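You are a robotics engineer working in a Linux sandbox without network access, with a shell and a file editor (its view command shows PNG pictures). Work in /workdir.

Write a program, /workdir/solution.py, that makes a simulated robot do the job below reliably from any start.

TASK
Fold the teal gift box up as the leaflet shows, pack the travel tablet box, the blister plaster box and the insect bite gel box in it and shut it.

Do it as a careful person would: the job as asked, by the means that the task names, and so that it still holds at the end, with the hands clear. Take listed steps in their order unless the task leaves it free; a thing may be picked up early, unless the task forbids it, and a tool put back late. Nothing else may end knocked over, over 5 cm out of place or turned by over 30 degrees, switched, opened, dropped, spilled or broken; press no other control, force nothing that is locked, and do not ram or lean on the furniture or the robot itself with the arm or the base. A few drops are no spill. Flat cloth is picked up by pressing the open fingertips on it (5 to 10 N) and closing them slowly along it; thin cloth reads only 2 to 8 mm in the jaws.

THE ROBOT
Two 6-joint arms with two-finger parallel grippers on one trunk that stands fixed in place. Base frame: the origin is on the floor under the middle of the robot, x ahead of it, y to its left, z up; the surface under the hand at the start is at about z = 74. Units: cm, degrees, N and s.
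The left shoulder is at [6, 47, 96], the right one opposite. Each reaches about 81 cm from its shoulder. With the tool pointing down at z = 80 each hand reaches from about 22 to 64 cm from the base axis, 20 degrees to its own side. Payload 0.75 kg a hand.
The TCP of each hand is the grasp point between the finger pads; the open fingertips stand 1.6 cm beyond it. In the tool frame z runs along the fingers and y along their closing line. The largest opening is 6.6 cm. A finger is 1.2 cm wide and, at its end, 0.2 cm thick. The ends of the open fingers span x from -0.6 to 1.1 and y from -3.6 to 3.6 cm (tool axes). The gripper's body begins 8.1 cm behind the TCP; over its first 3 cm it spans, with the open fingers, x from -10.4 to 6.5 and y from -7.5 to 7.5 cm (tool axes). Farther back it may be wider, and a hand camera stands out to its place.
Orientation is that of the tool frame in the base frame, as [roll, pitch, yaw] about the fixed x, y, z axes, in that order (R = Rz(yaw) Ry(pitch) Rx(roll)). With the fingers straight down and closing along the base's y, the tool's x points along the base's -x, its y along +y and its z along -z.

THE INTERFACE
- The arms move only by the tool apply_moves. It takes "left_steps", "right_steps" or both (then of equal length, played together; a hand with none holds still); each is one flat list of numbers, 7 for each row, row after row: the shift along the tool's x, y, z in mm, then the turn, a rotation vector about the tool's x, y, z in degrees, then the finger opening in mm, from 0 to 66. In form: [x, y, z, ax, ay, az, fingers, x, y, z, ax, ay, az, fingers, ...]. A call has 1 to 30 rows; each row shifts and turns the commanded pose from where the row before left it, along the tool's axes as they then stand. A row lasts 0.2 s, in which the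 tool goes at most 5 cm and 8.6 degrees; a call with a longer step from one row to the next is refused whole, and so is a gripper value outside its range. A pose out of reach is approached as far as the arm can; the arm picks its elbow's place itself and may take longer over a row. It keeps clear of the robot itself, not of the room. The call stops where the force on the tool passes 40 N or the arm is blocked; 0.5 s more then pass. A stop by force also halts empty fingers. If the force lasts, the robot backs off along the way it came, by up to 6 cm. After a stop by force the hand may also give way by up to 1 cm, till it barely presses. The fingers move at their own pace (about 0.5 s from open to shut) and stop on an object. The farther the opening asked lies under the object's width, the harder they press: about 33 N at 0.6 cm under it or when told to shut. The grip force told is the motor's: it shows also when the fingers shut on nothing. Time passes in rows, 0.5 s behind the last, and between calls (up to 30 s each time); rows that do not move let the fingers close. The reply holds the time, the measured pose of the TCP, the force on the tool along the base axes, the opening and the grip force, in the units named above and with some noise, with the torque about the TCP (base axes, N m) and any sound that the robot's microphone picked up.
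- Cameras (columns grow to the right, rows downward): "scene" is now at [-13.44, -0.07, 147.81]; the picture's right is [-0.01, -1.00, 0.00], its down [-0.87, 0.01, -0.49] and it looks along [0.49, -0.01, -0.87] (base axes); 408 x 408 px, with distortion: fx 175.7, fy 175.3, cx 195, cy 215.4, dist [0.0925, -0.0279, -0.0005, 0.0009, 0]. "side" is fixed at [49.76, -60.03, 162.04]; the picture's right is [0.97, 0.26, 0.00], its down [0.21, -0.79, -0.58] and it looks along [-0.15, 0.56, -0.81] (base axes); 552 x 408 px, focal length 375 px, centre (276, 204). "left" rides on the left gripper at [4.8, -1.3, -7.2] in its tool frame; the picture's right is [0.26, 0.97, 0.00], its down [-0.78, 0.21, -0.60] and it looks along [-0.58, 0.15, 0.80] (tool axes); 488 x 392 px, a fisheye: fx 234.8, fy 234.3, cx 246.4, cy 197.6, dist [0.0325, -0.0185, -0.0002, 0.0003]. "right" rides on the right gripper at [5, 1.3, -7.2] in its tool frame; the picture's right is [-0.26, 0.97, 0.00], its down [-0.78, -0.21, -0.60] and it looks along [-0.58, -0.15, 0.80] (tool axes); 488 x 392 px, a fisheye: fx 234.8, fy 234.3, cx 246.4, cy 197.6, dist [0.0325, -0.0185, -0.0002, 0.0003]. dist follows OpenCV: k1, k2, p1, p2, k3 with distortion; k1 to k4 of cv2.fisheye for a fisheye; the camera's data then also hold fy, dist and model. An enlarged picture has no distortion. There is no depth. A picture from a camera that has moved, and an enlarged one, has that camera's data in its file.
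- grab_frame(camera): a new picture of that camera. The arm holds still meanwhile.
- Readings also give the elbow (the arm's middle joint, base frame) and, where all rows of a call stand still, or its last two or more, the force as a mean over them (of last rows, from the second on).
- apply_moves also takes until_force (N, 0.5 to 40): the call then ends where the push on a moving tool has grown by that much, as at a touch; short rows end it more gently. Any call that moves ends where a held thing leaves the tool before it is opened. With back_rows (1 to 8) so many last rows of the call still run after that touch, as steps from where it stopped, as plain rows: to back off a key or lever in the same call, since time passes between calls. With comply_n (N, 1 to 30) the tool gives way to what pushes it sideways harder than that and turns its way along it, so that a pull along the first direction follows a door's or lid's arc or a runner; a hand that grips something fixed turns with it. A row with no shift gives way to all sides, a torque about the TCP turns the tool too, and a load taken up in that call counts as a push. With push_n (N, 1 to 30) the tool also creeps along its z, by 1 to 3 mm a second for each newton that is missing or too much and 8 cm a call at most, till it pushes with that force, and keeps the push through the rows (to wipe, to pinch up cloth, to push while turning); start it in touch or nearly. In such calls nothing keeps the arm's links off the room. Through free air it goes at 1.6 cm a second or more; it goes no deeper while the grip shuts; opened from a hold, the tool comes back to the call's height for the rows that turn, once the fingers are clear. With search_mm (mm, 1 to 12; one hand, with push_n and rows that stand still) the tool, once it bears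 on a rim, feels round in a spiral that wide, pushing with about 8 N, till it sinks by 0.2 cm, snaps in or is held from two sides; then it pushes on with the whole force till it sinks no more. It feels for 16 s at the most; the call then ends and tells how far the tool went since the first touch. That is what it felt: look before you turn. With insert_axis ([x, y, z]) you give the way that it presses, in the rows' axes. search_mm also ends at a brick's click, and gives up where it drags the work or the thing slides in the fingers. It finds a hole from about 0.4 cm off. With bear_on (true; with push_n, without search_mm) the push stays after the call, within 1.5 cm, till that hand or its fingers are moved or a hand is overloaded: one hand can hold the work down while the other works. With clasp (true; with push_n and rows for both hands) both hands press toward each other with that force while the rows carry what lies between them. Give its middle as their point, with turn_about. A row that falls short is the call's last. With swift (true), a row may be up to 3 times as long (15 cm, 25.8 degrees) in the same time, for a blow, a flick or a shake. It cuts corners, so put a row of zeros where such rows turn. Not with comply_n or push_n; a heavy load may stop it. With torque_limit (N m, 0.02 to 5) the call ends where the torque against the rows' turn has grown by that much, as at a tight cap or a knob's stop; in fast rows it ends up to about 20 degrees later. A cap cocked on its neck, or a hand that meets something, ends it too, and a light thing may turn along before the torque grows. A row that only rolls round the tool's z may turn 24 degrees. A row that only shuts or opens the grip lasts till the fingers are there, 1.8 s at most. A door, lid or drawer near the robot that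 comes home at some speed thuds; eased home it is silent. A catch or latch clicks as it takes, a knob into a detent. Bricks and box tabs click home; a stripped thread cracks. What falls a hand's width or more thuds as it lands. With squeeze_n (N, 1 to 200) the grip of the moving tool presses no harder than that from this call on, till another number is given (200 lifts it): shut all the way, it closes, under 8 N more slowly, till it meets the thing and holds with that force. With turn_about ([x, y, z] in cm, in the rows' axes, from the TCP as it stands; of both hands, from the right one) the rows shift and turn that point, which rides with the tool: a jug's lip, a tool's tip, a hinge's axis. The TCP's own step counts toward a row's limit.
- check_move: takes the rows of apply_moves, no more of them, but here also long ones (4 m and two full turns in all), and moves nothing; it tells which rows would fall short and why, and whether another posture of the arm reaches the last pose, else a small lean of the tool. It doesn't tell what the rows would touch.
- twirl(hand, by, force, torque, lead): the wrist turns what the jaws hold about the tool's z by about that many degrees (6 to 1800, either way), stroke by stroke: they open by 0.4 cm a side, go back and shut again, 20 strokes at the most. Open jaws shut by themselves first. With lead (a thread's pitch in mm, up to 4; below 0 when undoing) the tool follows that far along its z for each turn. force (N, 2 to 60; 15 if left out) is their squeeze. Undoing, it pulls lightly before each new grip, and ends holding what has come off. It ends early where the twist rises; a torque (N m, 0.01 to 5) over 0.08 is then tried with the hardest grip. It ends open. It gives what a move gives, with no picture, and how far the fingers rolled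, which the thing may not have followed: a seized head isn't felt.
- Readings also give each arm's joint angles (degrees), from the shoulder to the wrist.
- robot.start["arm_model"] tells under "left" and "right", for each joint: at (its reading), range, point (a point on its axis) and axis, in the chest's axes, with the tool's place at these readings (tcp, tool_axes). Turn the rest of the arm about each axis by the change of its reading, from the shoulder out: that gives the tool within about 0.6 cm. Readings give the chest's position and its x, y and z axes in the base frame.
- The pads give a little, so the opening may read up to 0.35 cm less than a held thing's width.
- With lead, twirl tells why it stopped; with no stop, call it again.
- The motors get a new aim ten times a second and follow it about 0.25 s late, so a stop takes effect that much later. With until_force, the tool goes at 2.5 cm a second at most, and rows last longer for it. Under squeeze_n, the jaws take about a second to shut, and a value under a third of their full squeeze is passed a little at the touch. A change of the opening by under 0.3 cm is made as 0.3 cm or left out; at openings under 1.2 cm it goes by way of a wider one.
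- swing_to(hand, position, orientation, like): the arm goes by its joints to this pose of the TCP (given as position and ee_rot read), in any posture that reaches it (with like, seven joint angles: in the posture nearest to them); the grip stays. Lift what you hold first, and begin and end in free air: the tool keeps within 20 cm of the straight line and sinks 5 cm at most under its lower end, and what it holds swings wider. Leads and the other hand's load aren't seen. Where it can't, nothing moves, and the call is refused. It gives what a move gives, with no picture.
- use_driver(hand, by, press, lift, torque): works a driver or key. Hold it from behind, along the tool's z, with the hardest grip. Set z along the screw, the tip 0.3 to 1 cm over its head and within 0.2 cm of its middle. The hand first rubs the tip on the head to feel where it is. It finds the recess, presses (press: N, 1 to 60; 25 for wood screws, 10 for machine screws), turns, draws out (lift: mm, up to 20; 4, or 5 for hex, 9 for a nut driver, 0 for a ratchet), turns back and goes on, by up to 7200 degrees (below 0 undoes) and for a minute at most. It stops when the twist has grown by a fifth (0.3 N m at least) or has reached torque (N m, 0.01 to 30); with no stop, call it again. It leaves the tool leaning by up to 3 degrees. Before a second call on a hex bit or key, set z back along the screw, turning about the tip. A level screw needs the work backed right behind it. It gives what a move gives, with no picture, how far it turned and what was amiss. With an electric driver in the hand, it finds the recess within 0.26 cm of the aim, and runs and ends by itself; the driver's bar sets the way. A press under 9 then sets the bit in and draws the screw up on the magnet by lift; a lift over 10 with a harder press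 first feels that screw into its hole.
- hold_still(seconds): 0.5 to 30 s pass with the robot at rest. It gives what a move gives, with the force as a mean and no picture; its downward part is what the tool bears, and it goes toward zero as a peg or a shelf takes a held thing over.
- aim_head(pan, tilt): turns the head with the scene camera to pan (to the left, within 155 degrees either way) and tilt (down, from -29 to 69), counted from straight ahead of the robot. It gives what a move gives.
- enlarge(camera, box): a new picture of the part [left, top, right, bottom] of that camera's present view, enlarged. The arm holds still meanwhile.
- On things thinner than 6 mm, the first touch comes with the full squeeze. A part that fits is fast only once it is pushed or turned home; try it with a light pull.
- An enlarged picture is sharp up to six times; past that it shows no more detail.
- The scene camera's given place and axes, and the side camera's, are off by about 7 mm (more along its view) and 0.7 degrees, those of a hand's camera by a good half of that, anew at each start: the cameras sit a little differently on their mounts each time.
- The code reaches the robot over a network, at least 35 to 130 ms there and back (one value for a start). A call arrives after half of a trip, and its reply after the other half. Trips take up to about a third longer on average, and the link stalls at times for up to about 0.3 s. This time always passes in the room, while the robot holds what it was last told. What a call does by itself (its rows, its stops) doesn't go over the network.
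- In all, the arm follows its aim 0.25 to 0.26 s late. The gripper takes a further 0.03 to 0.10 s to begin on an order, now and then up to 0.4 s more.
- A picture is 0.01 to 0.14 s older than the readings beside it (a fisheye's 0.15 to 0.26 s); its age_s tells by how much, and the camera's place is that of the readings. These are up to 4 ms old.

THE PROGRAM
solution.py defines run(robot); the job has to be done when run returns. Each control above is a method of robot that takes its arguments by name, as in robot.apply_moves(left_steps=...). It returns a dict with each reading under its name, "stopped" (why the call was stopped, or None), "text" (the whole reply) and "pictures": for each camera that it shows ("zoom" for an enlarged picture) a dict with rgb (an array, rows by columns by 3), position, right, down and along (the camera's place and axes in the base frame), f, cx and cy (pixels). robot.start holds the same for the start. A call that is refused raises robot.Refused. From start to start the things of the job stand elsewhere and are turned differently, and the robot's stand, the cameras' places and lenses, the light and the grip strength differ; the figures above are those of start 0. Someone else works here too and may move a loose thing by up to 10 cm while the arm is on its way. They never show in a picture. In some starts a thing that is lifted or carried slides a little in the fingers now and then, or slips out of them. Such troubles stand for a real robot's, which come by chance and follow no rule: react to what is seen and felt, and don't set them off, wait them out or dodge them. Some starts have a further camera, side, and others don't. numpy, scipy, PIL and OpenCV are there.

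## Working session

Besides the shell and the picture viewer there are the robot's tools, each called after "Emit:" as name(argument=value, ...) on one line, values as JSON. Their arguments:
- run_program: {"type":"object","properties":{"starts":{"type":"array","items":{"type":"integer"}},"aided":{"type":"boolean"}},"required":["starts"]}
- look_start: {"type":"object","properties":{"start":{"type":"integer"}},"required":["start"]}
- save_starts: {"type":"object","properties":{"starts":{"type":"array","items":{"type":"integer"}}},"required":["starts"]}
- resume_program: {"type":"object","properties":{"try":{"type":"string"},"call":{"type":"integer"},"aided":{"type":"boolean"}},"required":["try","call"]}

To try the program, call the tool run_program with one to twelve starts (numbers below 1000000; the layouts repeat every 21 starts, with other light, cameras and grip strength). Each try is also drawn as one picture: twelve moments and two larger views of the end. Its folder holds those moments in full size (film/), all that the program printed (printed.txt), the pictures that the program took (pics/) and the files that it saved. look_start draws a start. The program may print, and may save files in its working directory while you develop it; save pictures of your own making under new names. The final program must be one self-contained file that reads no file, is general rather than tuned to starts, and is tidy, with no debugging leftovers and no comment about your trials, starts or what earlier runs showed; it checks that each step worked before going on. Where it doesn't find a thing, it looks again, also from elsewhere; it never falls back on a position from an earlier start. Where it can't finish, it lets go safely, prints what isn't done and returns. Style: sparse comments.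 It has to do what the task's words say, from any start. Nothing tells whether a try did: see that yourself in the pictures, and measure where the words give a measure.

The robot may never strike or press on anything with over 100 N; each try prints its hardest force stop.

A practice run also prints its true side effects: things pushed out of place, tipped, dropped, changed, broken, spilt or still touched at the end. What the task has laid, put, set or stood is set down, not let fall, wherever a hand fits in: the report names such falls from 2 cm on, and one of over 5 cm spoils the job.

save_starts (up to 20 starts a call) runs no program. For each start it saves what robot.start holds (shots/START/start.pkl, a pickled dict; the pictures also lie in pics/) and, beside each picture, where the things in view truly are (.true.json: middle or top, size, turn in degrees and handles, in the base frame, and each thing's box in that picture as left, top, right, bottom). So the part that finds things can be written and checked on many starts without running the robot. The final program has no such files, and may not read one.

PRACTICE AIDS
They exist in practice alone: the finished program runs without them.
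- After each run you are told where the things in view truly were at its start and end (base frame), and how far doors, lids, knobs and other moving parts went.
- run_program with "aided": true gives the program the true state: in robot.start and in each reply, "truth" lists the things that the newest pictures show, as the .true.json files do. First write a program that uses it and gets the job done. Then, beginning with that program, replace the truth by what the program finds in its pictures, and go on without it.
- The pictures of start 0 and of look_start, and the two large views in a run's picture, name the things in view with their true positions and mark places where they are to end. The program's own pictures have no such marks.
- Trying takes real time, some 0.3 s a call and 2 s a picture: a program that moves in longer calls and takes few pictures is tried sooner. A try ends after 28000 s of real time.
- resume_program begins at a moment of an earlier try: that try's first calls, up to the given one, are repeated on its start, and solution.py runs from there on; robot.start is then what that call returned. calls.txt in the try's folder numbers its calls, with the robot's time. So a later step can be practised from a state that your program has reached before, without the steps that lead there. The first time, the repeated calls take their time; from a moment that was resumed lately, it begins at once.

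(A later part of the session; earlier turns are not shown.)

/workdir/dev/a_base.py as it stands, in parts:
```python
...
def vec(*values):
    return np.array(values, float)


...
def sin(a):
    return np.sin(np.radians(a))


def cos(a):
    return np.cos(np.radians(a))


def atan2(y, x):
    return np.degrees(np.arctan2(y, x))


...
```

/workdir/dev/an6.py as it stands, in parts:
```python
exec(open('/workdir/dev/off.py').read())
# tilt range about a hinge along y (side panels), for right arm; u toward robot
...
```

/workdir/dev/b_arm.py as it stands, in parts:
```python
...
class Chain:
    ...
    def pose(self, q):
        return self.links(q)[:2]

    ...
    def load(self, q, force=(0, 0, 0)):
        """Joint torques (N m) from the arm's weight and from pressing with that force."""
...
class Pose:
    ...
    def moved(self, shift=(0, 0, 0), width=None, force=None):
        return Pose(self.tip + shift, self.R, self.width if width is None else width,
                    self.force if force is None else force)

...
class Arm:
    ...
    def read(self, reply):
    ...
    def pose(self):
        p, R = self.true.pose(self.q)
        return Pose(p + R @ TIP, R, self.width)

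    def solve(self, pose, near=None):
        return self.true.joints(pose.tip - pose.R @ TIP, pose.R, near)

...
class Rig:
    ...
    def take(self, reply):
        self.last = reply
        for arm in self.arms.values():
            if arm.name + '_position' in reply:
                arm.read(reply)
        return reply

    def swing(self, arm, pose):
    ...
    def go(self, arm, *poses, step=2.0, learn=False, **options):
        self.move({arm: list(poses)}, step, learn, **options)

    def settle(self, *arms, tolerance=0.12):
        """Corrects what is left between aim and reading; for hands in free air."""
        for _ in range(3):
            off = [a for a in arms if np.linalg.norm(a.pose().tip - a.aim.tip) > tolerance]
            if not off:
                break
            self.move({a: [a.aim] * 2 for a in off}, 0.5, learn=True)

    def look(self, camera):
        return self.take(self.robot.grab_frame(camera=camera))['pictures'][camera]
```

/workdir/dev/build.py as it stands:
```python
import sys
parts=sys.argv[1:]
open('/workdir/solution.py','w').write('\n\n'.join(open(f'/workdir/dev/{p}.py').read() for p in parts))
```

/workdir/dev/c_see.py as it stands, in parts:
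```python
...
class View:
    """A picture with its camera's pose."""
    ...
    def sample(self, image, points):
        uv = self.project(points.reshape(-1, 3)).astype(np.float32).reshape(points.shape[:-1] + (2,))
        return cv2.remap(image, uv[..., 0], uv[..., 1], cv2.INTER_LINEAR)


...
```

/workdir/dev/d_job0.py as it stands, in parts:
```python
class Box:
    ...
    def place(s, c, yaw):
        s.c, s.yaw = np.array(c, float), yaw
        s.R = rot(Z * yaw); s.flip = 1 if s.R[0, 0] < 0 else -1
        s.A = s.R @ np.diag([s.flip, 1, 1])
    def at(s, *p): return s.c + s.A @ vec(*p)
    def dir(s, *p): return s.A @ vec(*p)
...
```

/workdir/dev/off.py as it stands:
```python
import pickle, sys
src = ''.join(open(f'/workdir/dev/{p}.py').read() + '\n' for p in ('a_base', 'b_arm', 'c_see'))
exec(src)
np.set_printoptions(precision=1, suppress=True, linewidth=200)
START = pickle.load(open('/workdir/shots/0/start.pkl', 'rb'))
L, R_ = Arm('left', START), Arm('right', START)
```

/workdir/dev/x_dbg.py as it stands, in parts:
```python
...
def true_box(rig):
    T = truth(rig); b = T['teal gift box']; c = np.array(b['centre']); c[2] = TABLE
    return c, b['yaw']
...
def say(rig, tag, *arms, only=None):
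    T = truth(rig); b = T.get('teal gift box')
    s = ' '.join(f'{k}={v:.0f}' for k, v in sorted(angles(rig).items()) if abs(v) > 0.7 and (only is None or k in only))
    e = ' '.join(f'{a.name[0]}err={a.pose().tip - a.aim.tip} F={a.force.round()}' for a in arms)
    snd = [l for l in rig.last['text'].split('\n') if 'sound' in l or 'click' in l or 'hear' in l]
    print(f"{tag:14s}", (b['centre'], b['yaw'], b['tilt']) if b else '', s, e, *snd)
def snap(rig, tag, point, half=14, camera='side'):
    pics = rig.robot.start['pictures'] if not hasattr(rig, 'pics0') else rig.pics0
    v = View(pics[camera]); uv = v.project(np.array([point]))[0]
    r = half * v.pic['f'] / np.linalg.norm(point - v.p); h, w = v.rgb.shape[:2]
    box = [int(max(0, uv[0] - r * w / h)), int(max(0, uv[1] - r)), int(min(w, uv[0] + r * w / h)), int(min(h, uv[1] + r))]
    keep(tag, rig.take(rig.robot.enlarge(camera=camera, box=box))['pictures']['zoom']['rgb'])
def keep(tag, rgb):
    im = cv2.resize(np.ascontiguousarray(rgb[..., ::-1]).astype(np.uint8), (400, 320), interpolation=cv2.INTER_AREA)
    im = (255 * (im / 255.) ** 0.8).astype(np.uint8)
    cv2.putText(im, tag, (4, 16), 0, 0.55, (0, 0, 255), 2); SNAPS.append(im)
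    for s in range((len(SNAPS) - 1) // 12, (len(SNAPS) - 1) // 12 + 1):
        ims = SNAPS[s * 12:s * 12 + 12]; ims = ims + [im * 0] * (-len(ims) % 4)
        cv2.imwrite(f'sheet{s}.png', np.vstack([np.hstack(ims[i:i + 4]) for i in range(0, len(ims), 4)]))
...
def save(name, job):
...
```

```bash
cd /workdir && head -16 runs/018_start2/printed.txt
```

```text
-40 [  63.73   36.55  109.01 -103.92   19.28   53.51]
-30 [ 60.04  35.43 104.33 -56.06  13.19   5.94]
-20 [ 56.36  36.21  98.01 -10.65  20.13 -38.61]
-10 [ 52.87  38.8   90.15   6.43  32.64 -54.12]
0 [ 49.67  43.11  80.74  14.12  46.32 -59.36]
10 [ 46.84  49.1   69.56  18.87  60.38 -60.49]
20 [ 44.4   57.01  55.8   22.76  74.94 -59.03]
30 [ 42.34  68.41  36.1   27.07  91.26 -54.42]
40 None
placed [-0.74  3.6 ] [4.   0.26] w=5.66 g=0.0 ([47.1, -2.8, 74.2], -173.0, 0) RS=16 rerr=[ 0.09 -0.1  -0.09] F=[-6. -8.  6.]
shut [4.17 1.9 ] [4.29 1.82] w=0.0 g=26.1 ([49.7, -2.8, 74.2], -175.0, 0) RS=16 rerr=[ 0.07 -0.13 -0.16] F=[ 1. -1. -5.]
roll 0 [2.94 2.01] [3.08 2.01] w=0.0 g=25.6 ([49.7, -2.8, 74.2], -175.0, 0) RS=16 rerr=[-0.04 -0.1  -0.29] F=[-11. -12.   3.]
back [4.65 1.34] [4.75 1.24] w=0.0 g=26.0 ([49.7, -2.8, 74.2], -175.0, 0) RS=15 rerr=[-0.17 -0.14 -0.41] F=[1. 3. 3.]
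rest [3.38 2.76] [5.67 0.48] w=3.1 g=0.1 ([49.7, -2.8, 74.2], -175.0, 0) RS=15 rerr=[-0.01 -0.02 -0.08] F=[-1. -2. -7.]
roll 20 [2.14 1.96] [2.27 2.  ] w=0.0 g=25.8 ([49.7, -2.8, 74.2], -175.0, 0) RS=15 rerr=[ 0.02 -0.11 -0.2 ] F=[-15. -14.   3.]
back [4.2  1.64] [4.31 1.57] w=0.0 g=25.6 ([49.7, -2.8, 74.2], -175.0, 0) RS=15 rerr=[-0.08 -0.12 -0.36] F=[2. 2. 2.]
```

```bash
cd /workdir && cat > dev/e2.py <<'E'
def run(robot):
    job = load('016_start2/lifted', robot)
    rig, box, F, B = job.rig, job.box, job.front, job.back
    box.place(true_box(rig)[0], box.yaw)
    def tool(C, t, w, f=0, v=3.0):
        lean = 22 + 0.15 * t
        z = vec(sin(t), 0, -cos(t)) * cos(lean) - Y * sin(lean)
        return box.pose(vec(8.65 + C[0], v, C[1]) + Z * 0.5 * sin(lean), z, (0, 1, 0), w).moved(force=-f * Z)
    fork = lambda t, r, w, f=0: tool((-r * sin(t), 0.1 + r * cos(t)), t, w, f)
    out = lambda O, t, w, f=0: tool((O[0] - (w / 2 + 0.07) * cos(t), O[1] - (w / 2 + 0.07) * sin(t)), t, w, f)
    def where():
        p = B.pose(); c, yaw = true_box(rig); y = p.R[:, 1] * np.sign(p.R[:, 1] @ box.dir(1, 0, 0)) * (p.width / 2 + 0.07)
        low = Z * 0.5 * abs(p.R[2, 0])
        return ' '.join(str((box.A.T @ (p.tip - low + s * y - c) - vec(8.65, 0, 0))[[0, 2]]) for s in (-1, 1)) + f' w={p.width} g={rig.last[B.name + "_gripper_force"]}'
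    S = lambda tag: say(rig, tag + ' ' + where(), B, only=['RS'])
    for t in range(-30, 46, 10): print(t, B.solve(fork(t, 2.3, 0)))
    rig.go(B, B.aim.moved(8 * Z)); rig.swing(B, tool((3, 9), 0, 6.6))
    rig.go(B, out((6.0, 2.0), -25, 2.8)); rig.settle(B)
    rig.go(B, out((4.9, 0.25), -25, 2.8), out((3.7, 0.15), -25, 2.8), step=0.4); S('placed')
    rig.go(B, out((3.7, 0.15), -25, 1.8), step=0.3, squeeze_n=200); S('narrow')
    keep('narrow', rig.look(B.name)['rgb'])
    rig.go(B, out((3.4, 0.9), -25, 1.0, 2), out((2.6, 1.8), -25, 0.0, 3), fork(-20, 3.0, 0, 3), step=0.3); S('shut')
    keep('shut', rig.look(B.name)['rgb'])
    save('pinched', job)
    for top in (0, 20, 35):
        rig.go(B, *[fork(t, 2.8, 0, 5) for t in np.linspace(-20, top, 6)], step=0.8); S(f'roll {top}')
        rig.go(B, *[fork(t, 2.6, 0, 3) for t in np.linspace(top, -22, 5)], step=0.8); S('back')
        rig.go(B, B.aim.moved(width=2.5, force=0 * Z)); S('rest')
        rig.go(B, fork(-22, 2.3, 2.5), fork(-22, 2.3, 0))
    rig.go(B, *[fork(t, 2.3, 0, 5) for t in np.linspace(-20, 35, 6)], step=0.8); S(f'roll')
    save('over', job)
    outer = lambda a, t, w, f=0, r=3.2: out((r * cos(a) + 0.1 * sin(a), 0.1 + r * sin(a) - 0.1 * cos(a)), t, w, f)
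    rig.go(B, outer(128, 35, 2.0, 2, 2.6), outer(135, 25, 4.0, 3, 2.8), step=0.5); S('open')
    for a, t in ((145, 12), (160, 5), (177, 0)):
        rig.go(B, outer(a, t, 6.0, 6, 2.8), step=0.5); S(f'press {a}')
    keep('flat', rig.look(B.name)['rgb'])
    rig.go(B, *[outer(a, 0, 6.6, 0, 3.0) for a in (160, 140, 120, 100, 80, 60)], step=0.8); S('rest')
    rig.take(robot.hold_still(seconds=20)); S('wait')
E
python3 dev/build.py a_base b_arm c_see x_dbg d_job0 e2
```

```text
(no output)
```

Emit:
resume_program(try="016_start2", call=41, aided=true)

```text
start 2: the program crashed; ended at 106 s after 13 calls; force stops 0; side effects: none; picture: runs/019_start2/film.png
truly, at the start (base frame, cm): teal gift box middle [46.1, -2.9, 74.1], turned -172.0 degrees; travel tablet box middle [46.4, 24.7, 74.9], turned -97.0 degrees; teal gift box inside top [46.1, -3.1, 74.3], turned -172.0 degrees; blister plaster box middle [56.5, 35.1, 74.8], turned 12.0 degrees; insect bite gel box middle [62.9, -39.7, 75.0], turned 103.0 degrees; teal gift box inner wall middle [43.9, 12.4, 74.1], turned to 0.0 degrees (shut 90.0, open 0.0); teal gift box wall top middle [44.3, 9.8, 74.1], turned to -0.0 degrees (shut 90.0, open 0.0); teal gift box front wall middle [44.7, 7.1, 74.1], turned to -0.0 degrees (shut 90.0, open 0.0); teal gift box right front ear middle [33.7, 5.7, 74.1], turned to -0.0 degrees (shut 90.0, open 0.0); teal gift box left front ear middle [55.6, 8.8, 74.1], turned to -0.0 degrees (shut 90.0, open 0.0); teal gift box right back ear middle [36.5, -14.4, 74.1], turned to 0.0 degrees (shut 90.0, open 0.0); teal gift box right side middle [35.1, -4.4, 74.1], turned to 0.0 degrees (shut 90.0, open 0.0); teal gift box right lid wing middle [38.9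, -24.0, 74.1], turned to 0.0 degrees (shut 90.0, open 0.0); teal gift box back wall middle [47.4, -12.9, 74.1], turned to -0.0 degrees (shut 90.0, open 0.0); teal gift box left side middle [57.0, -1.4, 74.1], turned to 0.0 degrees (shut 90.0, open 0.0); teal gift box lid middle [48.8, -22.4, 74.1], turned to 0.0 degrees (shut 90.0, open 0.0)
truly, at the end (base frame, cm): teal gift box middle [52.3, -1.5, 74.2], turned -173.0 degrees; travel tablet box middle [46.4, 24.7, 74.9], turned -97.0 degrees; teal gift box inside top [52.3, -1.7, 74.3], turned -173.0 degrees; blister plaster box middle [56.5, 35.1, 74.8], turned 12.0 degrees; insect bite gel box middle [62.9, -39.7, 75.0], turned 103.0 degrees; teal gift box right side middle [41.7, -2.7, 75.4], turned to 31.2 degrees (shut 90.0, open 0.0); teal gift box right back ear middle [42.8, -12.7, 75.4], turned to 0.0 degrees (shut 90.0, open 0.0); teal gift box back wall middle [53.5, -11.5, 74.1], turned to -0.0 degrees (shut 90.0, open 0.0); teal gift box right front ear middle [40.5, 7.4, 75.4], turned to -0.0 degrees (shut 90.0, open 0.0); teal gift box right lid wing middle [44.6, -22.5, 74.2], turned to 0.1 degrees (shut 90.0, open 0.0); teal gift box front wall middle [51.2, 8.5, 74.1], turned to -0.0 degrees (shut 90.0, open 0.0); teal gift box lid middle [54.6, -21.0, 74.1], turned to 0.0 degrees (shut 90.0, open 0.0); teal gift box wall top middle [50.9, 11.2, 74.1], turned to 0.0 degrees (shut 90.0, open 0.0); teal gift box inner wall middle [50.5, 13.9, 74.2], turned to 0.0 degrees (shut 90.0, open 0.0); teal gift box left side middle [63.3, -0.3, 74.2], turned to 0.0 degrees (shut 90.0, open 0.0); teal gift box left back ear middle [64.4, -10.2, 74.2], turned to 0.1 degrees (shut 90.0, open 0.0)
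truly, parts that move: teal gift box inner wall turns from 90 (shut) to 0 (open) degrees: 0 at the start, 0 to 0 on the way, 0 at the end; teal gift box wall top turns from 90 (shut) to 0 (open) degrees: -0 at the start, -0 to -0 on the way, 0 at the end; teal gift box front wall turns from 90 (shut) to 0 (open) degrees: -0 at the start, -0 to 0.1 on the way, -0 at the end; teal gift box right front ear turns from 90 (shut) to 0 (open) degrees: -0 at the start, -0 to -0 on the way, -0 at the end; teal gift box left front ear turns from 90 (shut) to 0 (open) degrees: -0 at the start, -0 to -0 on the way, -0 at the end; teal gift box right back ear turns from 90 (shut) to 0 (open) degrees: 0 at the start, 0 to 0 on the way, 0 at the end; teal gift box right side turns from 90 (shut) to 0 (open) degrees: 0 at the start, 0 to 65 on the way, 31.2 at the end; teal gift box right lid wing turns from 90 (shut) to 0 (open) degrees: 0 at the start, 0 to 0.1 on the way, 0.1 at the end
-30 [ 57.12  32.61 110.5  -67.64   9.35  15.44]
-20 [ 52.83  33.01 105.05  -1.52  14.75 -50.39]
-10 [ 48.84  35.2   98.24  16.86  27.39 -67.44]
0 [ 45.25  38.98  90.26  23.68  40.66 -71.81]
10 [ 42.12  44.11  81.19  27.71  53.69 -72.11]
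20 [ 39.45  50.47  70.99  31.05  66.35 -70.17]
30 [ 37.21  58.03  59.39  34.56  78.65 -66.38]
40 [ 35.37  67.17  45.38  38.91  90.8  -60.34]
placed [1.2  1.39] [4.03 0.06] w=2.98 g=0.2 ([47.0, -2.7, 74.2], -173.0, 0) RS=16 rerr=[ 0.06 -0.06 -0.06] F=[-5. -8.  7.]
narrow [2.74 1.04] [4.49 0.21] w=1.8 g=0.0 ([47.6, -2.7, 74.1], -173.0, 0) RS=16 rerr=[ 0.1  -0.02  0.05] F=[ 7.  9. -7.]
shut [2.31 2.99] [2.91 2.77] w=0.5 g=22.5 ([48.2, -2.5, 74.2], -172.0, 0) RS=49 rerr=[-0.06 -0.08 -0.05] F=[-8. -8.  5.]
CHECKPOINT pinched call 49
roll 0 [1.39 3.51] [2.08 3.5 ] w=0.55 g=24.2 ([48.5, -2.3, 74.1], -173.0, 0) RS=65 rerr=[0.08 0.2  0.61] F=[-12. -10.  12.]
back [2.36 2.98] [2.94 2.75] w=0.48 g=22.1 ([48.5, -2.4, 74.1], -173.0, 0) RS=48 rerr=[0.13 0.17 0.34] F=[ 8. 11. -2.]
rest [2.16 2.66] [4.48 1.75] w=2.35 g=0.1 ([48.8, -2.4, 74.2], -173.0, 0) RS=32 rerr=[-0.21 -0.16 -0.32] F=[-5. -6.  4.]
Traceback (most recent call last):
  File "solution.py", line 543, in run
    rig.go(B, *[fork(t, 2.8, 0, 5) for t in np.linspace(-20, top, 6)], step=0.8); S(f'roll {top}')
    ~~~~~~^^^^^^^^^^^^^^^^^^^^^^^^^^^^^^^^^^^^^^^^^^^^^^^^^^^^^^^^^^^^^^^^^^^^^^
  File "solution.py", line 255, in go
    self.move({arm: list(poses)}, step, learn, **options)
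    ~~~~~~~~~^^^^^^^^^^^^^^^^^^^^^^^^^^^^^^^^^^^^^^^^^^^^
  File "solution.py", line 248, in move
    raise Failed('a move was stopped: ' + reply['stopped'])
<run_path>.Failed: a move was stopped: stopped in row 28 (right hand): the held thing left the tool; the commanded pose is now the measured one
```

```bash
cd /workdir && head -18 runs/019_start2/printed.txt
```

```text
-30 [ 57.12  32.61 110.5  -67.64   9.35  15.44]
-20 [ 52.83  33.01 105.05  -1.52  14.75 -50.39]
-10 [ 48.84  35.2   98.24  16.86  27.39 -67.44]
0 [ 45.25  38.98  90.26  23.68  40.66 -71.81]
10 [ 42.12  44.11  81.19  27.71  53.69 -72.11]
20 [ 39.45  50.47  70.99  31.05  66.35 -70.17]
30 [ 37.21  58.03  59.39  34.56  78.65 -66.38]
40 [ 35.37  67.17  45.38  38.91  90.8  -60.34]
placed [1.2  1.39] [4.03 0.06] w=2.98 g=0.2 ([47.0, -2.7, 74.2], -173.0, 0) RS=16 rerr=[ 0.06 -0.06 -0.06] F=[-5. -8.  7.]
narrow [2.74 1.04] [4.49 0.21] w=1.8 g=0.0 ([47.6, -2.7, 74.1], -173.0, 0) RS=16 rerr=[ 0.1  -0.02  0.05] F=[ 7.  9. -7.]
shut [2.31 2.99] [2.91 2.77] w=0.5 g=22.5 ([48.2, -2.5, 74.2], -172.0, 0) RS=49 rerr=[-0.06 -0.08 -0.05] F=[-8. -8.  5.]
CHECKPOINT pinched call 49
roll 0 [1.39 3.51] [2.08 3.5 ] w=0.55 g=24.2 ([48.5, -2.3, 74.1], -173.0, 0) RS=65 rerr=[0.08 0.2  0.61] F=[-12. -10.  12.]
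back [2.36 2.98] [2.94 2.75] w=0.48 g=22.1 ([48.5, -2.4, 74.1], -173.0, 0) RS=48 rerr=[0.13 0.17 0.34] F=[ 8. 11. -2.]
rest [2.16 2.66] [4.48 1.75] w=2.35 g=0.1 ([48.8, -2.4, 74.2], -173.0, 0) RS=32 rerr=[-0.21 -0.16 -0.32] F=[-5. -6.  4.]
Traceback (most recent call last):
```

```bash
cd /workdir
cat > dev/e2.py <<'E'
def run(robot):
    job = load('016_start2/lifted', robot)
    rig, box, F, B = job.rig, job.box, job.front, job.back
    box.place(true_box(rig)[0], box.yaw)
    def tool(C, t, w, f=(0, 0), v=3.5):
        lean = 22
        z = vec(sin(t), 0, -cos(t)) * cos(lean) - Y * sin(lean)
        return box.pose(vec(8.65 + C[0], v, C[1]) + Z * 0.5 * sin(lean), z, (0, -1, 0), w).moved(force=box.dir(f[0], 0, f[1]))
    out = lambda O, t, w=6.6, f=(0, 0): tool((O[0] - (w / 2 + 0.07) * cos(t), O[1] - (w / 2 + 0.07) * sin(t)), t, w, f)
    def where():
        p = B.pose(); c, yaw = true_box(rig); y = p.R[:, 1] * np.sign(p.R[:, 1] @ box.dir(1, 0, 0)) * (p.width / 2 + 0.07)
        low = Z * 0.5 * abs(p.R[2, 0])
        return str((box.A.T @ (p.tip - low + y - c) - vec(8.65, 0, 0))[[0, 2]])
    S = lambda tag: say(rig, tag + ' ' + where(), B, only=['RS'])
    rig.go(B, out((5.5, 1.0), -8))
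    hold = lambda h, f=0: box.pose((-3.5, -1.5, h), (0, sin(42), -cos(42)), (0, -1, 0), 6.6).moved(force=-f * Z)
    rig.go(F, hold(14).moved(box.dir(0, -10, 0))); rig.go(F, hold(5), hold(1.5)); rig.settle(F); rig.go(F, hold(0.5), hold(0.5, 24), step=0.4); say(rig, 'hold', F)
    save('held', job)
    def arc(a, f=5.0, t=-8):
        h = np.interp(a, [16, 40, 75], [1.2, 1.3, 1.9]); s = 7 - t
        if a < 90 - s: O = (4.8 * cos(a) - h * sin(s), 0.1 + 4.8 * sin(a) - h * cos(s))
        else: O = (2.9 * cos(a) + 0.1 * sin(a), 0.1 + 2.9 * sin(a) - 0.1 * cos(a))
        g = max(a, 50)
        return out(O, np.interp(a, [90, 150], [t, 0]), 6.6, (-f * sin(g), f * cos(g)))
    rig.go(B, out((4.8, 0.2), -8), arc(16, 0), arc(16, 4), step=0.3); S('touch')
    last = 16
    for a in (25, 35, 50, 65, 80, 95):
        rig.go(B, *[arc(b, 6) for b in np.linspace(last, a, 4)], step=0.4); S(f'arc {a}'); last = a
    keep('95', rig.look(B.name)['rgb'])
    for top in (95, 120, 150, 177):
        rig.go(B, *[arc(b, 8) for b in np.linspace(last, top, 10)], step=0.7); S(f'top {top}')
        keep(f'{top}', rig.look(B.name)['rgb'])
        last = 0.5 * top - 20
        rig.go(B, *[arc(b, 0) for b in np.linspace(top, last, 8)], step=1); S(f'rest')
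    rig.take(robot.hold_still(seconds=20)); S('wait')
    save('done', job)
E
python3 dev/build.py a_base b_arm c_see x_dbg d_job0 e2
```

```text
(no output)
```

Emit:
resume_program(try="016_start2", call=41, aided=true)

```text
start 2: the program ran to its end; ended at 146 s after 26 calls; force stops 0; side effects: travel box is still touched; picture: runs/020_start2/film.png
truly, at the start (base frame, cm): teal gift box middle [46.1, -2.9, 74.1], turned -172.0 degrees; travel tablet box middle [46.4, 24.7, 74.9], turned -97.0 degrees; teal gift box inside top [46.1, -3.1, 74.3], turned -172.0 degrees; blister plaster box middle [56.5, 35.1, 74.8], turned 12.0 degrees; insect bite gel box middle [62.9, -39.7, 75.0], turned 103.0 degrees; teal gift box inner wall middle [43.9, 12.4, 74.1], turned to 0.0 degrees (shut 90.0, open 0.0); teal gift box wall top middle [44.3, 9.8, 74.1], turned to -0.0 degrees (shut 90.0, open 0.0); teal gift box front wall middle [44.7, 7.1, 74.1], turned to -0.0 degrees (shut 90.0, open 0.0); teal gift box right front ear middle [33.7, 5.7, 74.1], turned to -0.0 degrees (shut 90.0, open 0.0); teal gift box left front ear middle [55.6, 8.8, 74.1], turned to -0.0 degrees (shut 90.0, open 0.0); teal gift box right back ear middle [36.5, -14.4, 74.1], turned to 0.0 degrees (shut 90.0, open 0.0); teal gift box right side middle [35.1, -4.4, 74.1], turned to 0.0 degrees (shut 90.0, open 0.0); teal gift box right lid wing middle [38.9, -24.0, 74.1], turned to 0.0 degrees (shut 90.0, open 0.0); teal gift box back wall middle [47.4, -12.9, 74.1], turned to -0.0 degrees (shut 90.0, open 0.0); teal gift box left side middle [57.0, -1.4, 74.1], turned to 0.0 degrees (shut 90.0, open 0.0); teal gift box lid middle [48.8, -22.4, 74.1],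 turned to 0.0 degrees (shut 90.0, open 0.0)
truly, at the end (base frame, cm): teal gift box middle [46.8, -2.7, 74.1], turned -172.0 degrees; travel tablet box middle [46.4, 24.7, 74.9], turned -97.0 degrees; teal gift box inside top [46.8, -2.8, 74.3], turned -172.0 degrees; blister plaster box middle [56.5, 35.1, 74.8], turned 12.0 degrees; insect bite gel box middle [62.9, -39.7, 75.0], turned 103.0 degrees; teal gift box right side middle [37.9, -3.9, 76.5], turned to 82.1 degrees (shut 90.0, open 0.0); teal gift box right back ear middle [38.1, -13.7, 76.4], turned to -25.3 degrees (shut 90.0, open 0.0); teal gift box left side middle [57.8, -1.2, 74.2], turned to 0.0 degrees (shut 90.0, open 0.0); teal gift box front wall middle [45.5, 7.3, 74.2], turned to 0.0 degrees (shut 90.0, open 0.0); teal gift box back wall middle [48.2, -12.7, 74.2], turned to 0.0 degrees (shut 90.0, open 0.0); teal gift box left front ear middle [56.4, 9.0, 74.2], turned to 0.0 degrees (shut 90.0, open 0.0); teal gift box wall top middle [45.1, 10.0, 74.2], turned to -0.0 degrees (shut 90.0, open 0.0); teal gift box inner wall middle [44.7, 12.7, 74.2], turned to -0.0 degrees (shut 90.0, open 0.0); teal gift box left back ear middle [59.1, -11.1, 74.2], turned to 0.0 degrees (shut 90.0, open 0.0); teal gift box right front ear middle [35.3, 5.8, 76.4], turned to -25.3 degrees (shut 90.0, open 0.0); teal gift box right lid wing middle [39.6, -23.8, 74.2], turned to 0.0 degrees (shut 90.0, open 0.0)
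truly, parts that move: teal gift box inner wall turns from 90 (shut) to 0 (open) degrees: 0 at the start, 0 to 0 on the way, -0 at the end; teal gift box wall top turns from 90 (shut) to 0 (open) degrees: -0 at the start, -0 to -0 on the way, -0 at the end; teal gift box front wall turns from 90 (shut) to 0 (open) degrees: -0 at the start, -0 to 0.1 on the way, 0 at the end; teal gift box right front ear turns from 90 (shut) to 0 (open) degrees: -0 at the start, -35.4 to -0 on the way, -25.3 at the end; teal gift box left front ear turns from 90 (shut) to 0 (open) degrees: -0 at the start, -0 to -0 on the way, 0 at the end; teal gift box right back ear turns from 90 (shut) to 0 (open) degrees: 0 at the start, -35.4 to 0 on the way, -25.3 at the end; teal gift box right side turns from 90 (shut) to 0 (open) degrees: 0 at the start, 0 to 149.5 on the way, 82.1 at the end; teal gift box right lid wing turns from 90 (shut) to 0 (open) degrees: 0 at the start, 0 to 0 on the way, 0 at the end
hold           ([46.7, -2.8, 74.1], -172.0, 0) RS=16 lerr=[ 0.08 -0.17  0.02] F=[ 2. -1. 20.]
CHECKPOINT held call 46
touch [4.38 0.09] ([46.7, -2.8, 74.1], -172.0, 0) RS=16 rerr=[-0.08 -0.03 -0.19] F=[-12.  -9.   4.]
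arc 25 [3.88 1.18] ([46.7, -2.8, 74.1], -172.0, 0) RS=30 rerr=[0.12 0.09 0.29] F=[ -6.  -4. -10.]
arc 35 [3.57 1.69] ([46.7, -2.8, 74.1], -172.0, 0) RS=38 rerr=[0.   0.07 0.1 ] F=[-4. -1. -9.]
arc 50 [2.67 2.35] ([46.7, -2.8, 74.1], -172.0, 0) RS=52 rerr=[-0.01  0.2   0.02] F=[-16. -11.   5.]
arc 65 [1.44 2.85] ([46.7, -2.8, 74.1], -172.0, 0) RS=69 rerr=[0.09 0.27 0.11] F=[-15. -10.   4.]
arc 80 [0.52 3.1 ] ([46.7, -2.8, 74.1], -172.0, 0) RS=81 rerr=[0.03 0.25 0.19] F=[-16.  -9.   4.]
arc 95 [-0.19  3.15] ([46.7, -2.8, 74.1], -172.0, 0) RS=94 rerr=[-0.02  0.23  0.18] F=[-16.  -9.   5.]
top 95 [-0.34  3.15] ([46.7, -2.8, 74.1], -172.0, 0) RS=98 rerr=[0.14 0.23 0.17] F=[-12.  -6.   6.]
rest [3.91 1.09] ([46.7, -2.8, 74.1], -172.0, 0) RS=53 rerr=[-0.   -0.05 -0.04] F=[3. 2. 4.]
top 120 [-1.78  2.78] ([46.7, -2.8, 74.1], -172.0, 0) RS=126 rerr=[0.38 0.12 0.16] F=[-14. -10.   7.]
rest [3.36 1.91] ([46.7, -2.8, 74.1], -172.0, 0) RS=64 rerr=[-0.06 -0.04 -0.02] F=[ 8.  8. -6.]
top 150 [-2.49  2.23] ([46.7, -2.7, 74.1], -172.0, 0) RS=142 rerr=[0.02 0.   0.61] F=[-15. -11.  14.]
rest [2.36 2.4 ] ([46.7, -2.7, 74.1], -172.0, 0) RS=74 rerr=[-0.03 -0.05 -0.14] F=[11. 11. -6.]
top 177 [-2.68  1.85] ([46.8, -2.7, 74.1], -172.0, 0) RS=149 rerr=[-0.13  0.16  1.49] F=[-20. -17.  27.]
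rest [1.33 2.73] ([46.8, -2.7, 74.1], -172.0, 0) RS=82 rerr=[ 0.05  0.01 -0.13] F=[11. 10. -7.]
wait [1.35 2.74] ([46.8, -2.7, 74.1], -172.0, 0) RS=82 rerr=[ 0.02 -0.01 -0.12] F=[11. 11. -6.]
CHECKPOINT done call 66
```

```bash
cd /workdir && head -8 runs/020_start2/printed.txt
```

```text
hold           ([46.7, -2.8, 74.1], -172.0, 0) RS=16 lerr=[ 0.08 -0.17  0.02] F=[ 2. -1. 20.]
CHECKPOINT held call 46
touch [4.38 0.09] ([46.7, -2.8, 74.1], -172.0, 0) RS=16 rerr=[-0.08 -0.03 -0.19] F=[-12.  -9.   4.]
arc 25 [3.88 1.18] ([46.7, -2.8, 74.1], -172.0, 0) RS=30 rerr=[0.12 0.09 0.29] F=[ -6.  -4. -10.]
arc 35 [3.57 1.69] ([46.7, -2.8, 74.1], -172.0, 0) RS=38 rerr=[0.   0.07 0.1 ] F=[-4. -1. -9.]
arc 50 [2.67 2.35] ([46.7, -2.8, 74.1], -172.0, 0) RS=52 rerr=[-0.01  0.2   0.02] F=[-16. -11.   5.]
arc 65 [1.44 2.85] ([46.7, -2.8, 74.1], -172.0, 0) RS=69 rerr=[0.09 0.27 0.11] F=[-15. -10.   4.]
arc 80 [0.52 3.1 ] ([46.7, -2.8, 74.1], -172.0, 0) RS=81 rerr=[0.03 0.25 0.19] F=[-16.  -9.   4.]
```

```bash
cd /workdir
cat > dev/e2.py <<'E'
def run(robot):
    job = load('020_start2/done', robot)
    rig, box, F, B = job.rig, job.box, job.front, job.back
    S = lambda tag: say(rig, tag, B, only=['RS', 'rbe', 'rfe'])
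    z = vec(-0.05, -sin(15), -cos(15))
    def pin(a, h=3.0, r=3.8, off=0.9):
        p = vec(9.2 - r * sin(a) + off * cos(a), 7.3 + r * cos(a) + off * sin(a), 4.6)
        return box.pose(p + z * (4.6 - h) / -z[2], z, (0, -1, 0), 0)
    rig.go(B, B.aim.moved(6 * Z)); rig.go(B, pin(-45, 7)); rig.go(B, pin(-45)); S('start')
    last = -45
    for top in (20, 60, 90, 120, 150, 170):
        rig.go(B, *[pin(a) for a in np.linspace(last, top, 8)], step=0.8); S(f'top {top}')
        keep(f'{top}', rig.look(B.name)['rgb'])
        last = 0.5 * top - 35
        rig.go(B, *[pin(a) for a in np.linspace(top, last, 8)], step=1.2); S('rest')
    rig.go(B, pin(last, 8))
    snap(rig, 'end', box.at(0, 0, 0), camera='side')
E
python3 dev/build.py a_base b_arm c_see x_dbg d_job0 e2
```

```text
(no output)
```

Emit:
resume_program(try="020_start2", call=66, aided=true)

```text
start 2: the program ran to its end; ended at 170 s after 23 calls; force stops 0; side effects: travel box is still touched; picture: runs/021_start2/film.png
truly, at the start (base frame, cm): teal gift box middle [46.1, -2.9, 74.1], turned -172.0 degrees; travel tablet box middle [46.4, 24.7, 74.9], turned -97.0 degrees; teal gift box inside top [46.1, -3.1, 74.3], turned -172.0 degrees; blister plaster box middle [56.5, 35.1, 74.8], turned 12.0 degrees; insect bite gel box middle [62.9, -39.7, 75.0], turned 103.0 degrees; teal gift box inner wall middle [43.9, 12.4, 74.1], turned to 0.0 degrees (shut 90.0, open 0.0); teal gift box wall top middle [44.3, 9.8, 74.1], turned to -0.0 degrees (shut 90.0, open 0.0); teal gift box front wall middle [44.7, 7.1, 74.1], turned to -0.0 degrees (shut 90.0, open 0.0); teal gift box right front ear middle [33.7, 5.7, 74.1], turned to -0.0 degrees (shut 90.0, open 0.0);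 teal gift box left front ear middle [55.6, 8.8, 74.1], turned to -0.0 degrees (shut 90.0, open 0.0); teal gift box right back ear middle [36.5, -14.4, 74.1], turned to 0.0 degrees (shut 90.0, open 0.0); teal gift box right side middle [35.1, -4.4, 74.1], turned to 0.0 degrees (shut 90.0, open 0.0); teal gift box right lid wing middle [38.9, -24.0, 74.1], turned to 0.0 degrees (shut 90.0, open 0.0); teal gift box back wall middle [47.4, -12.9, 74.1], turned to -0.0 degrees (shut 90.0, open 0.0); teal gift box left side middle [57.0, -1.4, 74.1], turned to 0.0 degrees (shut 90.0, open 0.0); teal gift box lid middle [48.8, -22.4, 74.1], turned to 0.0 degrees (shut 90.0, open 0.0)
truly, at the end (base frame, cm): teal gift box middle [46.9, -2.6, 74.1], turned -172.0 degrees; travel tablet box middle [46.4, 24.7, 74.9], turned -97.0 degrees; teal gift box inside top [46.9, -2.7, 74.3], turned -172.0 degrees; blister plaster box middle [56.5, 35.1, 74.8], turned 12.0 degrees; insect bite gel box middle [62.9, -39.7, 75.0], turned 103.0 degrees; teal gift box left side middle [57.9, -1.1, 74.2], turned to 0.0 degrees (shut 90.0, open 0.0); teal gift box right back ear middle [41.5, -10.8, 77.0], turned to 88.6 degrees (shut 90.0, open 0.0); teal gift box front wall middle [45.6, 7.4, 74.2], turned to 0.3 degrees (shut 90.0, open 0.0); teal gift box left front ear middle [56.5, 9.1, 74.2], turned to 0.3 degrees (shut 90.0, open 0.0); teal gift box wall top middle [45.2, 10.1, 74.2], turned to -0.0 degrees (shut 90.0, open 0.0); teal gift box back wall middle [48.3, -12.6, 74.2], turned to 0.0 degrees (shut 90.0, open 0.0); teal gift box right lid wing middle [39.7, -23.7, 74.2], turned to 0.0 degrees (shut 90.0, open 0.0); teal gift box right side middle [37.9, -3.8, 76.5],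 turned to 79.3 degrees (shut 90.0, open 0.0); teal gift box lid middle [49.6, -22.0, 74.2], turned to -0.0 degrees (shut 90.0, open 0.0); teal gift box inner wall middle [44.8, 12.8, 74.2], turned to -0.0 degrees (shut 90.0, open 0.0); teal gift box left back ear middle [59.2, -11.0, 74.2], turned to 0.0 degrees (shut 90.0, open 0.0)
truly, parts that move: teal gift box inner wall turns from 90 (shut) to 0 (open) degrees: 0 at the start, 0 to 0 on the way, -0 at the end; teal gift box wall top turns from 90 (shut) to 0 (open) degrees: -0 at the start, -0 to -0 on the way, -0 at the end; teal gift box front wall turns from 90 (shut) to 0 (open) degrees: -0 at the start, -0 to 0.3 on the way, 0.3 at the end; teal gift box right front ear turns from 90 (shut) to 0 (open) degrees: -0 at the start, -35.4 to -0 on the way, -25.3 at the end; teal gift box left front ear turns from 90 (shut) to 0 (open) degrees: -0 at the start, -0 to 0.3 on the way, 0.3 at the end; teal gift box right back ear turns from 90 (shut) to 0 (open) degrees: 0 at the start, -35.4 to 168.7 on the way, 88.6 at the end; teal gift box right side turns from 90 (shut) to 0 (open) degrees: 0 at the start, 0 to 149.5 on the way, 79.3 at the end; teal gift box right lid wing turns from 90 (shut) to 0 (open) degrees: 0 at the start, 0 to 0 on the way, 0 at the end
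start          ([46.8, -2.7, 74.1], -172.0, 0) RS=82 rbe=-25 rfe=-25 rerr=[ 0.02  0.01 -0.1 ] F=[-7. -7.  5.]
top 20         ([46.8, -2.7, 74.1], -172.0, 0) RS=89 rbe=11 rerr=[ 0.02  0.09 -0.02] F=[-10.  -6.   4.]
rest           ([46.8, -2.7, 74.1], -172.0, 0) RS=82 rbe=-1 rerr=[ 0.01 -0.03 -0.11] F=[10.  8. -6.]
top 60         ([46.9, -2.6, 74.2], -172.0, 0) RS=95 rbe=38 rerr=[-0.18 -0.47 -0.1 ] F=[-20. -20.  10.]
rest           ([46.9, -2.6, 74.1], -172.0, 0) RS=82 rbe=8 rerr=[0.17 0.   0.03] F=[11.  8. -6.]
top 90         ([46.9, -2.6, 74.1], -172.0, 0) RS=84 rbe=85 rerr=[ 0.19 -0.14 -0.08] F=[-11. -10.   3.]
rest           ([46.9, -2.6, 74.1], -172.0, 0) RS=82 rbe=41 rerr=[ 0.11 -0.01 -0.05] F=[12.  8. -5.]
top 120        ([46.9, -2.6, 74.1], -172.0, 0) RS=79 rbe=115 rerr=[ 0.23 -0.2  -0.07] F=[-11. -11.   3.]
rest           ([46.9, -2.6, 74.1], -172.0, 0) RS=79 rbe=59 rerr=[ 0.13 -0.04  0.01] F=[11.  8. -6.]
top 150        ([46.9, -2.6, 74.1], -172.0, 0) RS=79 rbe=151 rfe=-25 rerr=[ 0.17 -0.16 -0.13] F=[ 7.  5. -5.]
rest           ([46.9, -2.6, 74.1], -172.0, 0) RS=79 rbe=78 rerr=[ 0.07  0.08 -0.01] F=[10.  9. -6.]
top 170        ([46.9, -2.6, 74.1], -172.0, 0) RS=79 rbe=169 rfe=-25 rerr=[ 0.19 -0.12  0.11] F=[11. 12. -6.]
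rest           ([46.9, -2.6, 74.1], -172.0, 0) RS=79 rbe=89 rerr=[ 0.14 -0.1  -0.02] F=[12. 10. -6.]
```

View /workdir/runs/021_start2/sheet0.png

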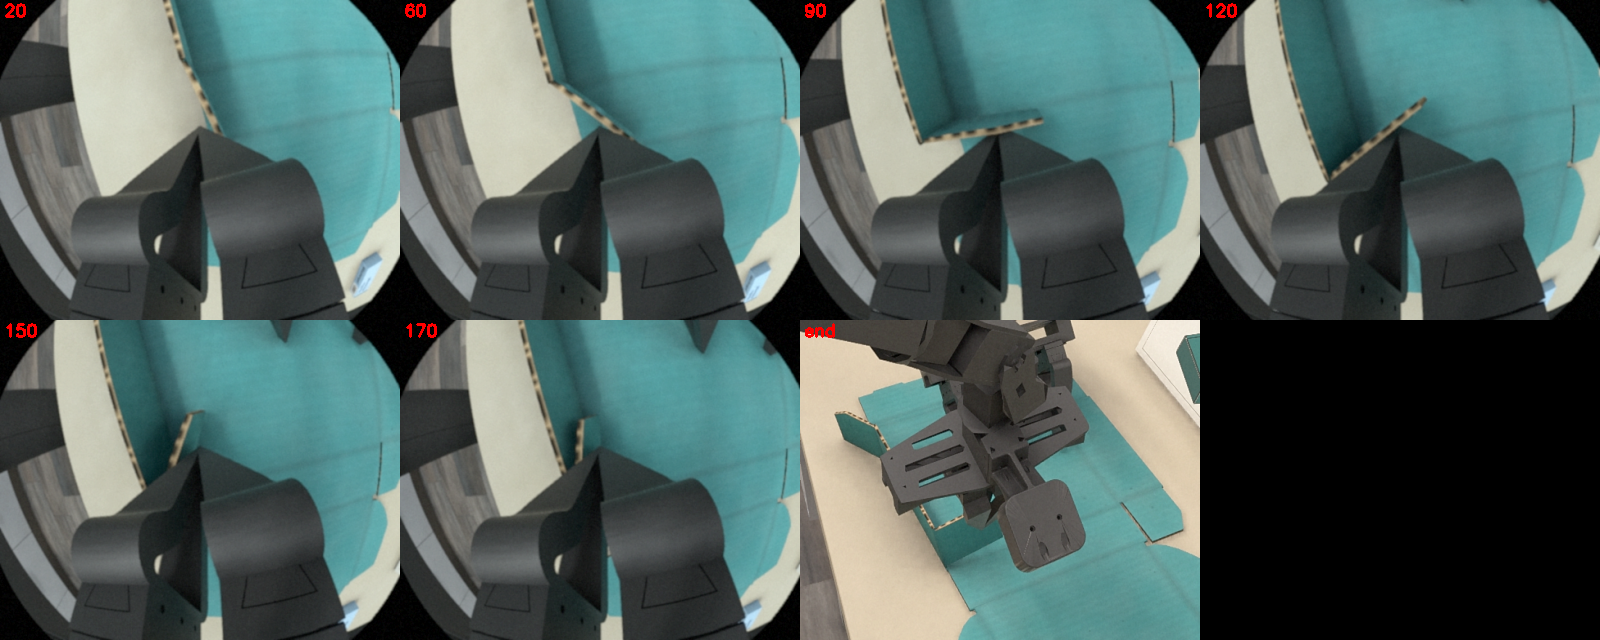

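```bash
cd /workdir
python3 - <<'E'
import json,glob,pickle,numpy as np,cv2
exec(open('dev/off.py').read())
tiles=[]
for s in range(21):
    d=json.load(open(sorted(glob.glob(f'shots/{s}/pics/*scene*.true.json'))[0]))
    T={t['name']:t for t in (d if isinstance(d,list) else d['things'])}
    st=pickle.load(open(f'shots/{s}/start.pkl','rb')); v=View(st['pictures']['scene'])
    x,y=np.meshgrid(np.arange(90,10,-0.25),np.arange(70,-70,-0.25),indexing='ij')
    im=v.sample(v.rgb,np.stack([x,y,np.full_like(x,74)],-1)).astype(np.uint8).copy()
    for xx in (20,30,40,70): cv2.line(im,(0,int((90-xx)*4)),(25,int((90-xx)*4)),(255,0,0),1)
    cv2.putText(im,str(s),(30,20),0,0.7,(255,0,0),2)
    tiles.append(cv2.resize(im[...,::-1],None,fx=0.72,fy=0.72,interpolation=cv2.INTER_AREA))
    b=T['teal gift box']; out=f"{s:2d} box {b['centre'][:2]} {b['yaw']:5.0f} |"
    for n,sh in (('travel tablet box',47),('blister plaster box',47),('insect bite gel box',-47)):
        if n not in T: out+=' none'; continue
        c=np.array(T[n]['centre'][:2]); r=c-[6,sh]
        out+=f" {c} r={np.linalg.norm(r):.0f} a={abs((T[n]['yaw']-atan2(r[1],r[0])+90)%180-90):.0f}"
    print(out)
tiles+= [tiles[0]*0]*3
cv2.imwrite('v/tops.png',np.vstack([np.hstack(tiles[i:i+4]) for i in range(0,24,4)]))
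E
```

```text
 0 box [38.7, 1.0]   152 | [56.6 23.7] r=56 a=1 [52.3 39. ] r=47 a=88 [ 39.5 -39.9] r=34 a=27
 1 box [42.4, 13.4]   159 | [35.6 54.2] r=30 a=62 [57.5 41.5] r=52 a=64 [ 49.1 -31. ] r=46 a=24
 2 box [46.1, -2.9]  -172 | [46.4 24.7] r=46 a=68 [56.5 35.1] r=52 a=25 [ 62.9 -39.7] r=57 a=84
 3 box [49.6, 5.2]   169 | [47.6 35.7] r=43 a=86 [66.  35.6] r=61 a=36 [ 61.5 -34.4] r=57 a=49
 4 box [48.9, 2.4]   177 | [44.  29.1] r=42 a=88 [67.9 20.1] r=67 a=85 [ 49.2 -40.9] r=44 a=56
 5 box [38.8, 5.7]  -174 | [44.7 31.7] r=42 a=70 [60.3 36.1] r=55 a=80 [ 46.9 -33.7] r=43 a=52
 6 box [38.4, 3.2]   169 | [64.1 24.3] r=62 a=80 [49.1 29.3] r=47 a=19 [ 41.  -32.7] r=38 a=20
 7 box [47.1, -2.2]   172 | [47.  28.6] r=45 a=57 [63.7 27.2] r=61 a=83 [ 69.9 -42.5] r=64 a=84
 8 box [41.1, 15.3]  -174 | [52.  39.9] r=47 a=36 [45.3 52.2] r=40 a=31 [ 39.3 -27.1] r=39 a=85
 9 box [44.6, -1.8]   170 | [43.4 26.3] r=43 a=6 [58.4 19.7] r=59 a=14 [ 65.8 -37.4] r=61 a=9
10 box [48.0, -17.0]    -4 | [30.6  6.5] r=47 a=13 [54.8 25.5] r=53 a=12 [ 42.1 -48.4] r=36 a=80
11 box [44.7, 2.2]   150 | [41.5 29.5] r=40 a=86 [56.2 25.4] r=55 a=77 [ 48.9 -33.2] r=45 a=38
12 box [37.6, 12.8]   167 | [56.5 27.7] r=54 a=13 [43.4 50.9] r=38 a=40 [ 50.2 -21.6] r=51 a=45
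13 box [37.7, 20.9]   162 | [40.9 53.3] r=35 a=54 [54.4 43.7] r=49 a=71 [ 42.6 -26.7] r=42 a=75
14 box [47.8, -6.8]  -168 | [38.5 18. ] r=44 a=30 [63.7 19.7] r=64 a=3 [ 36.  -43.1] r=30 a=65
15 box [47.9, -13.2]  -163 | [33.3 10.5] r=46 a=35 [44.5 22.5] r=46 a=85 [ 44.5 -48.8] r=39 a=80
16 box [45.5, -2.2]  -179 | [44.4 32.6] r=41 a=60 [69.4 16.2] r=70 a=40 [ 60.  -39.3] r=55 a=82
17 box [48.2, -14.9]    10 | [39.7 25.9] r=40 a=65 [50.1 24.6] r=49 a=47 [ 57.8 -40.2] r=52 a=78
18 box [48.9, 2.5]   162 | [44.8 34.2] r=41 a=64 [40.8 21.6] r=43 a=54 [ 52.7 -42.9] r=47 a=34
19 box [39.5, 0.3]  -151 | [40.7 24.6] r=41 a=21 [55.4 32.5] r=51 a=21 [ 51.2 -42.7] r=45 a=6
20 box [47.6, -3.1]   179 | [42.4 22.7] r=44 a=87 [53.1 29. ] r=50 a=12 [ 59.3 -40.8] r=54 a=65
```

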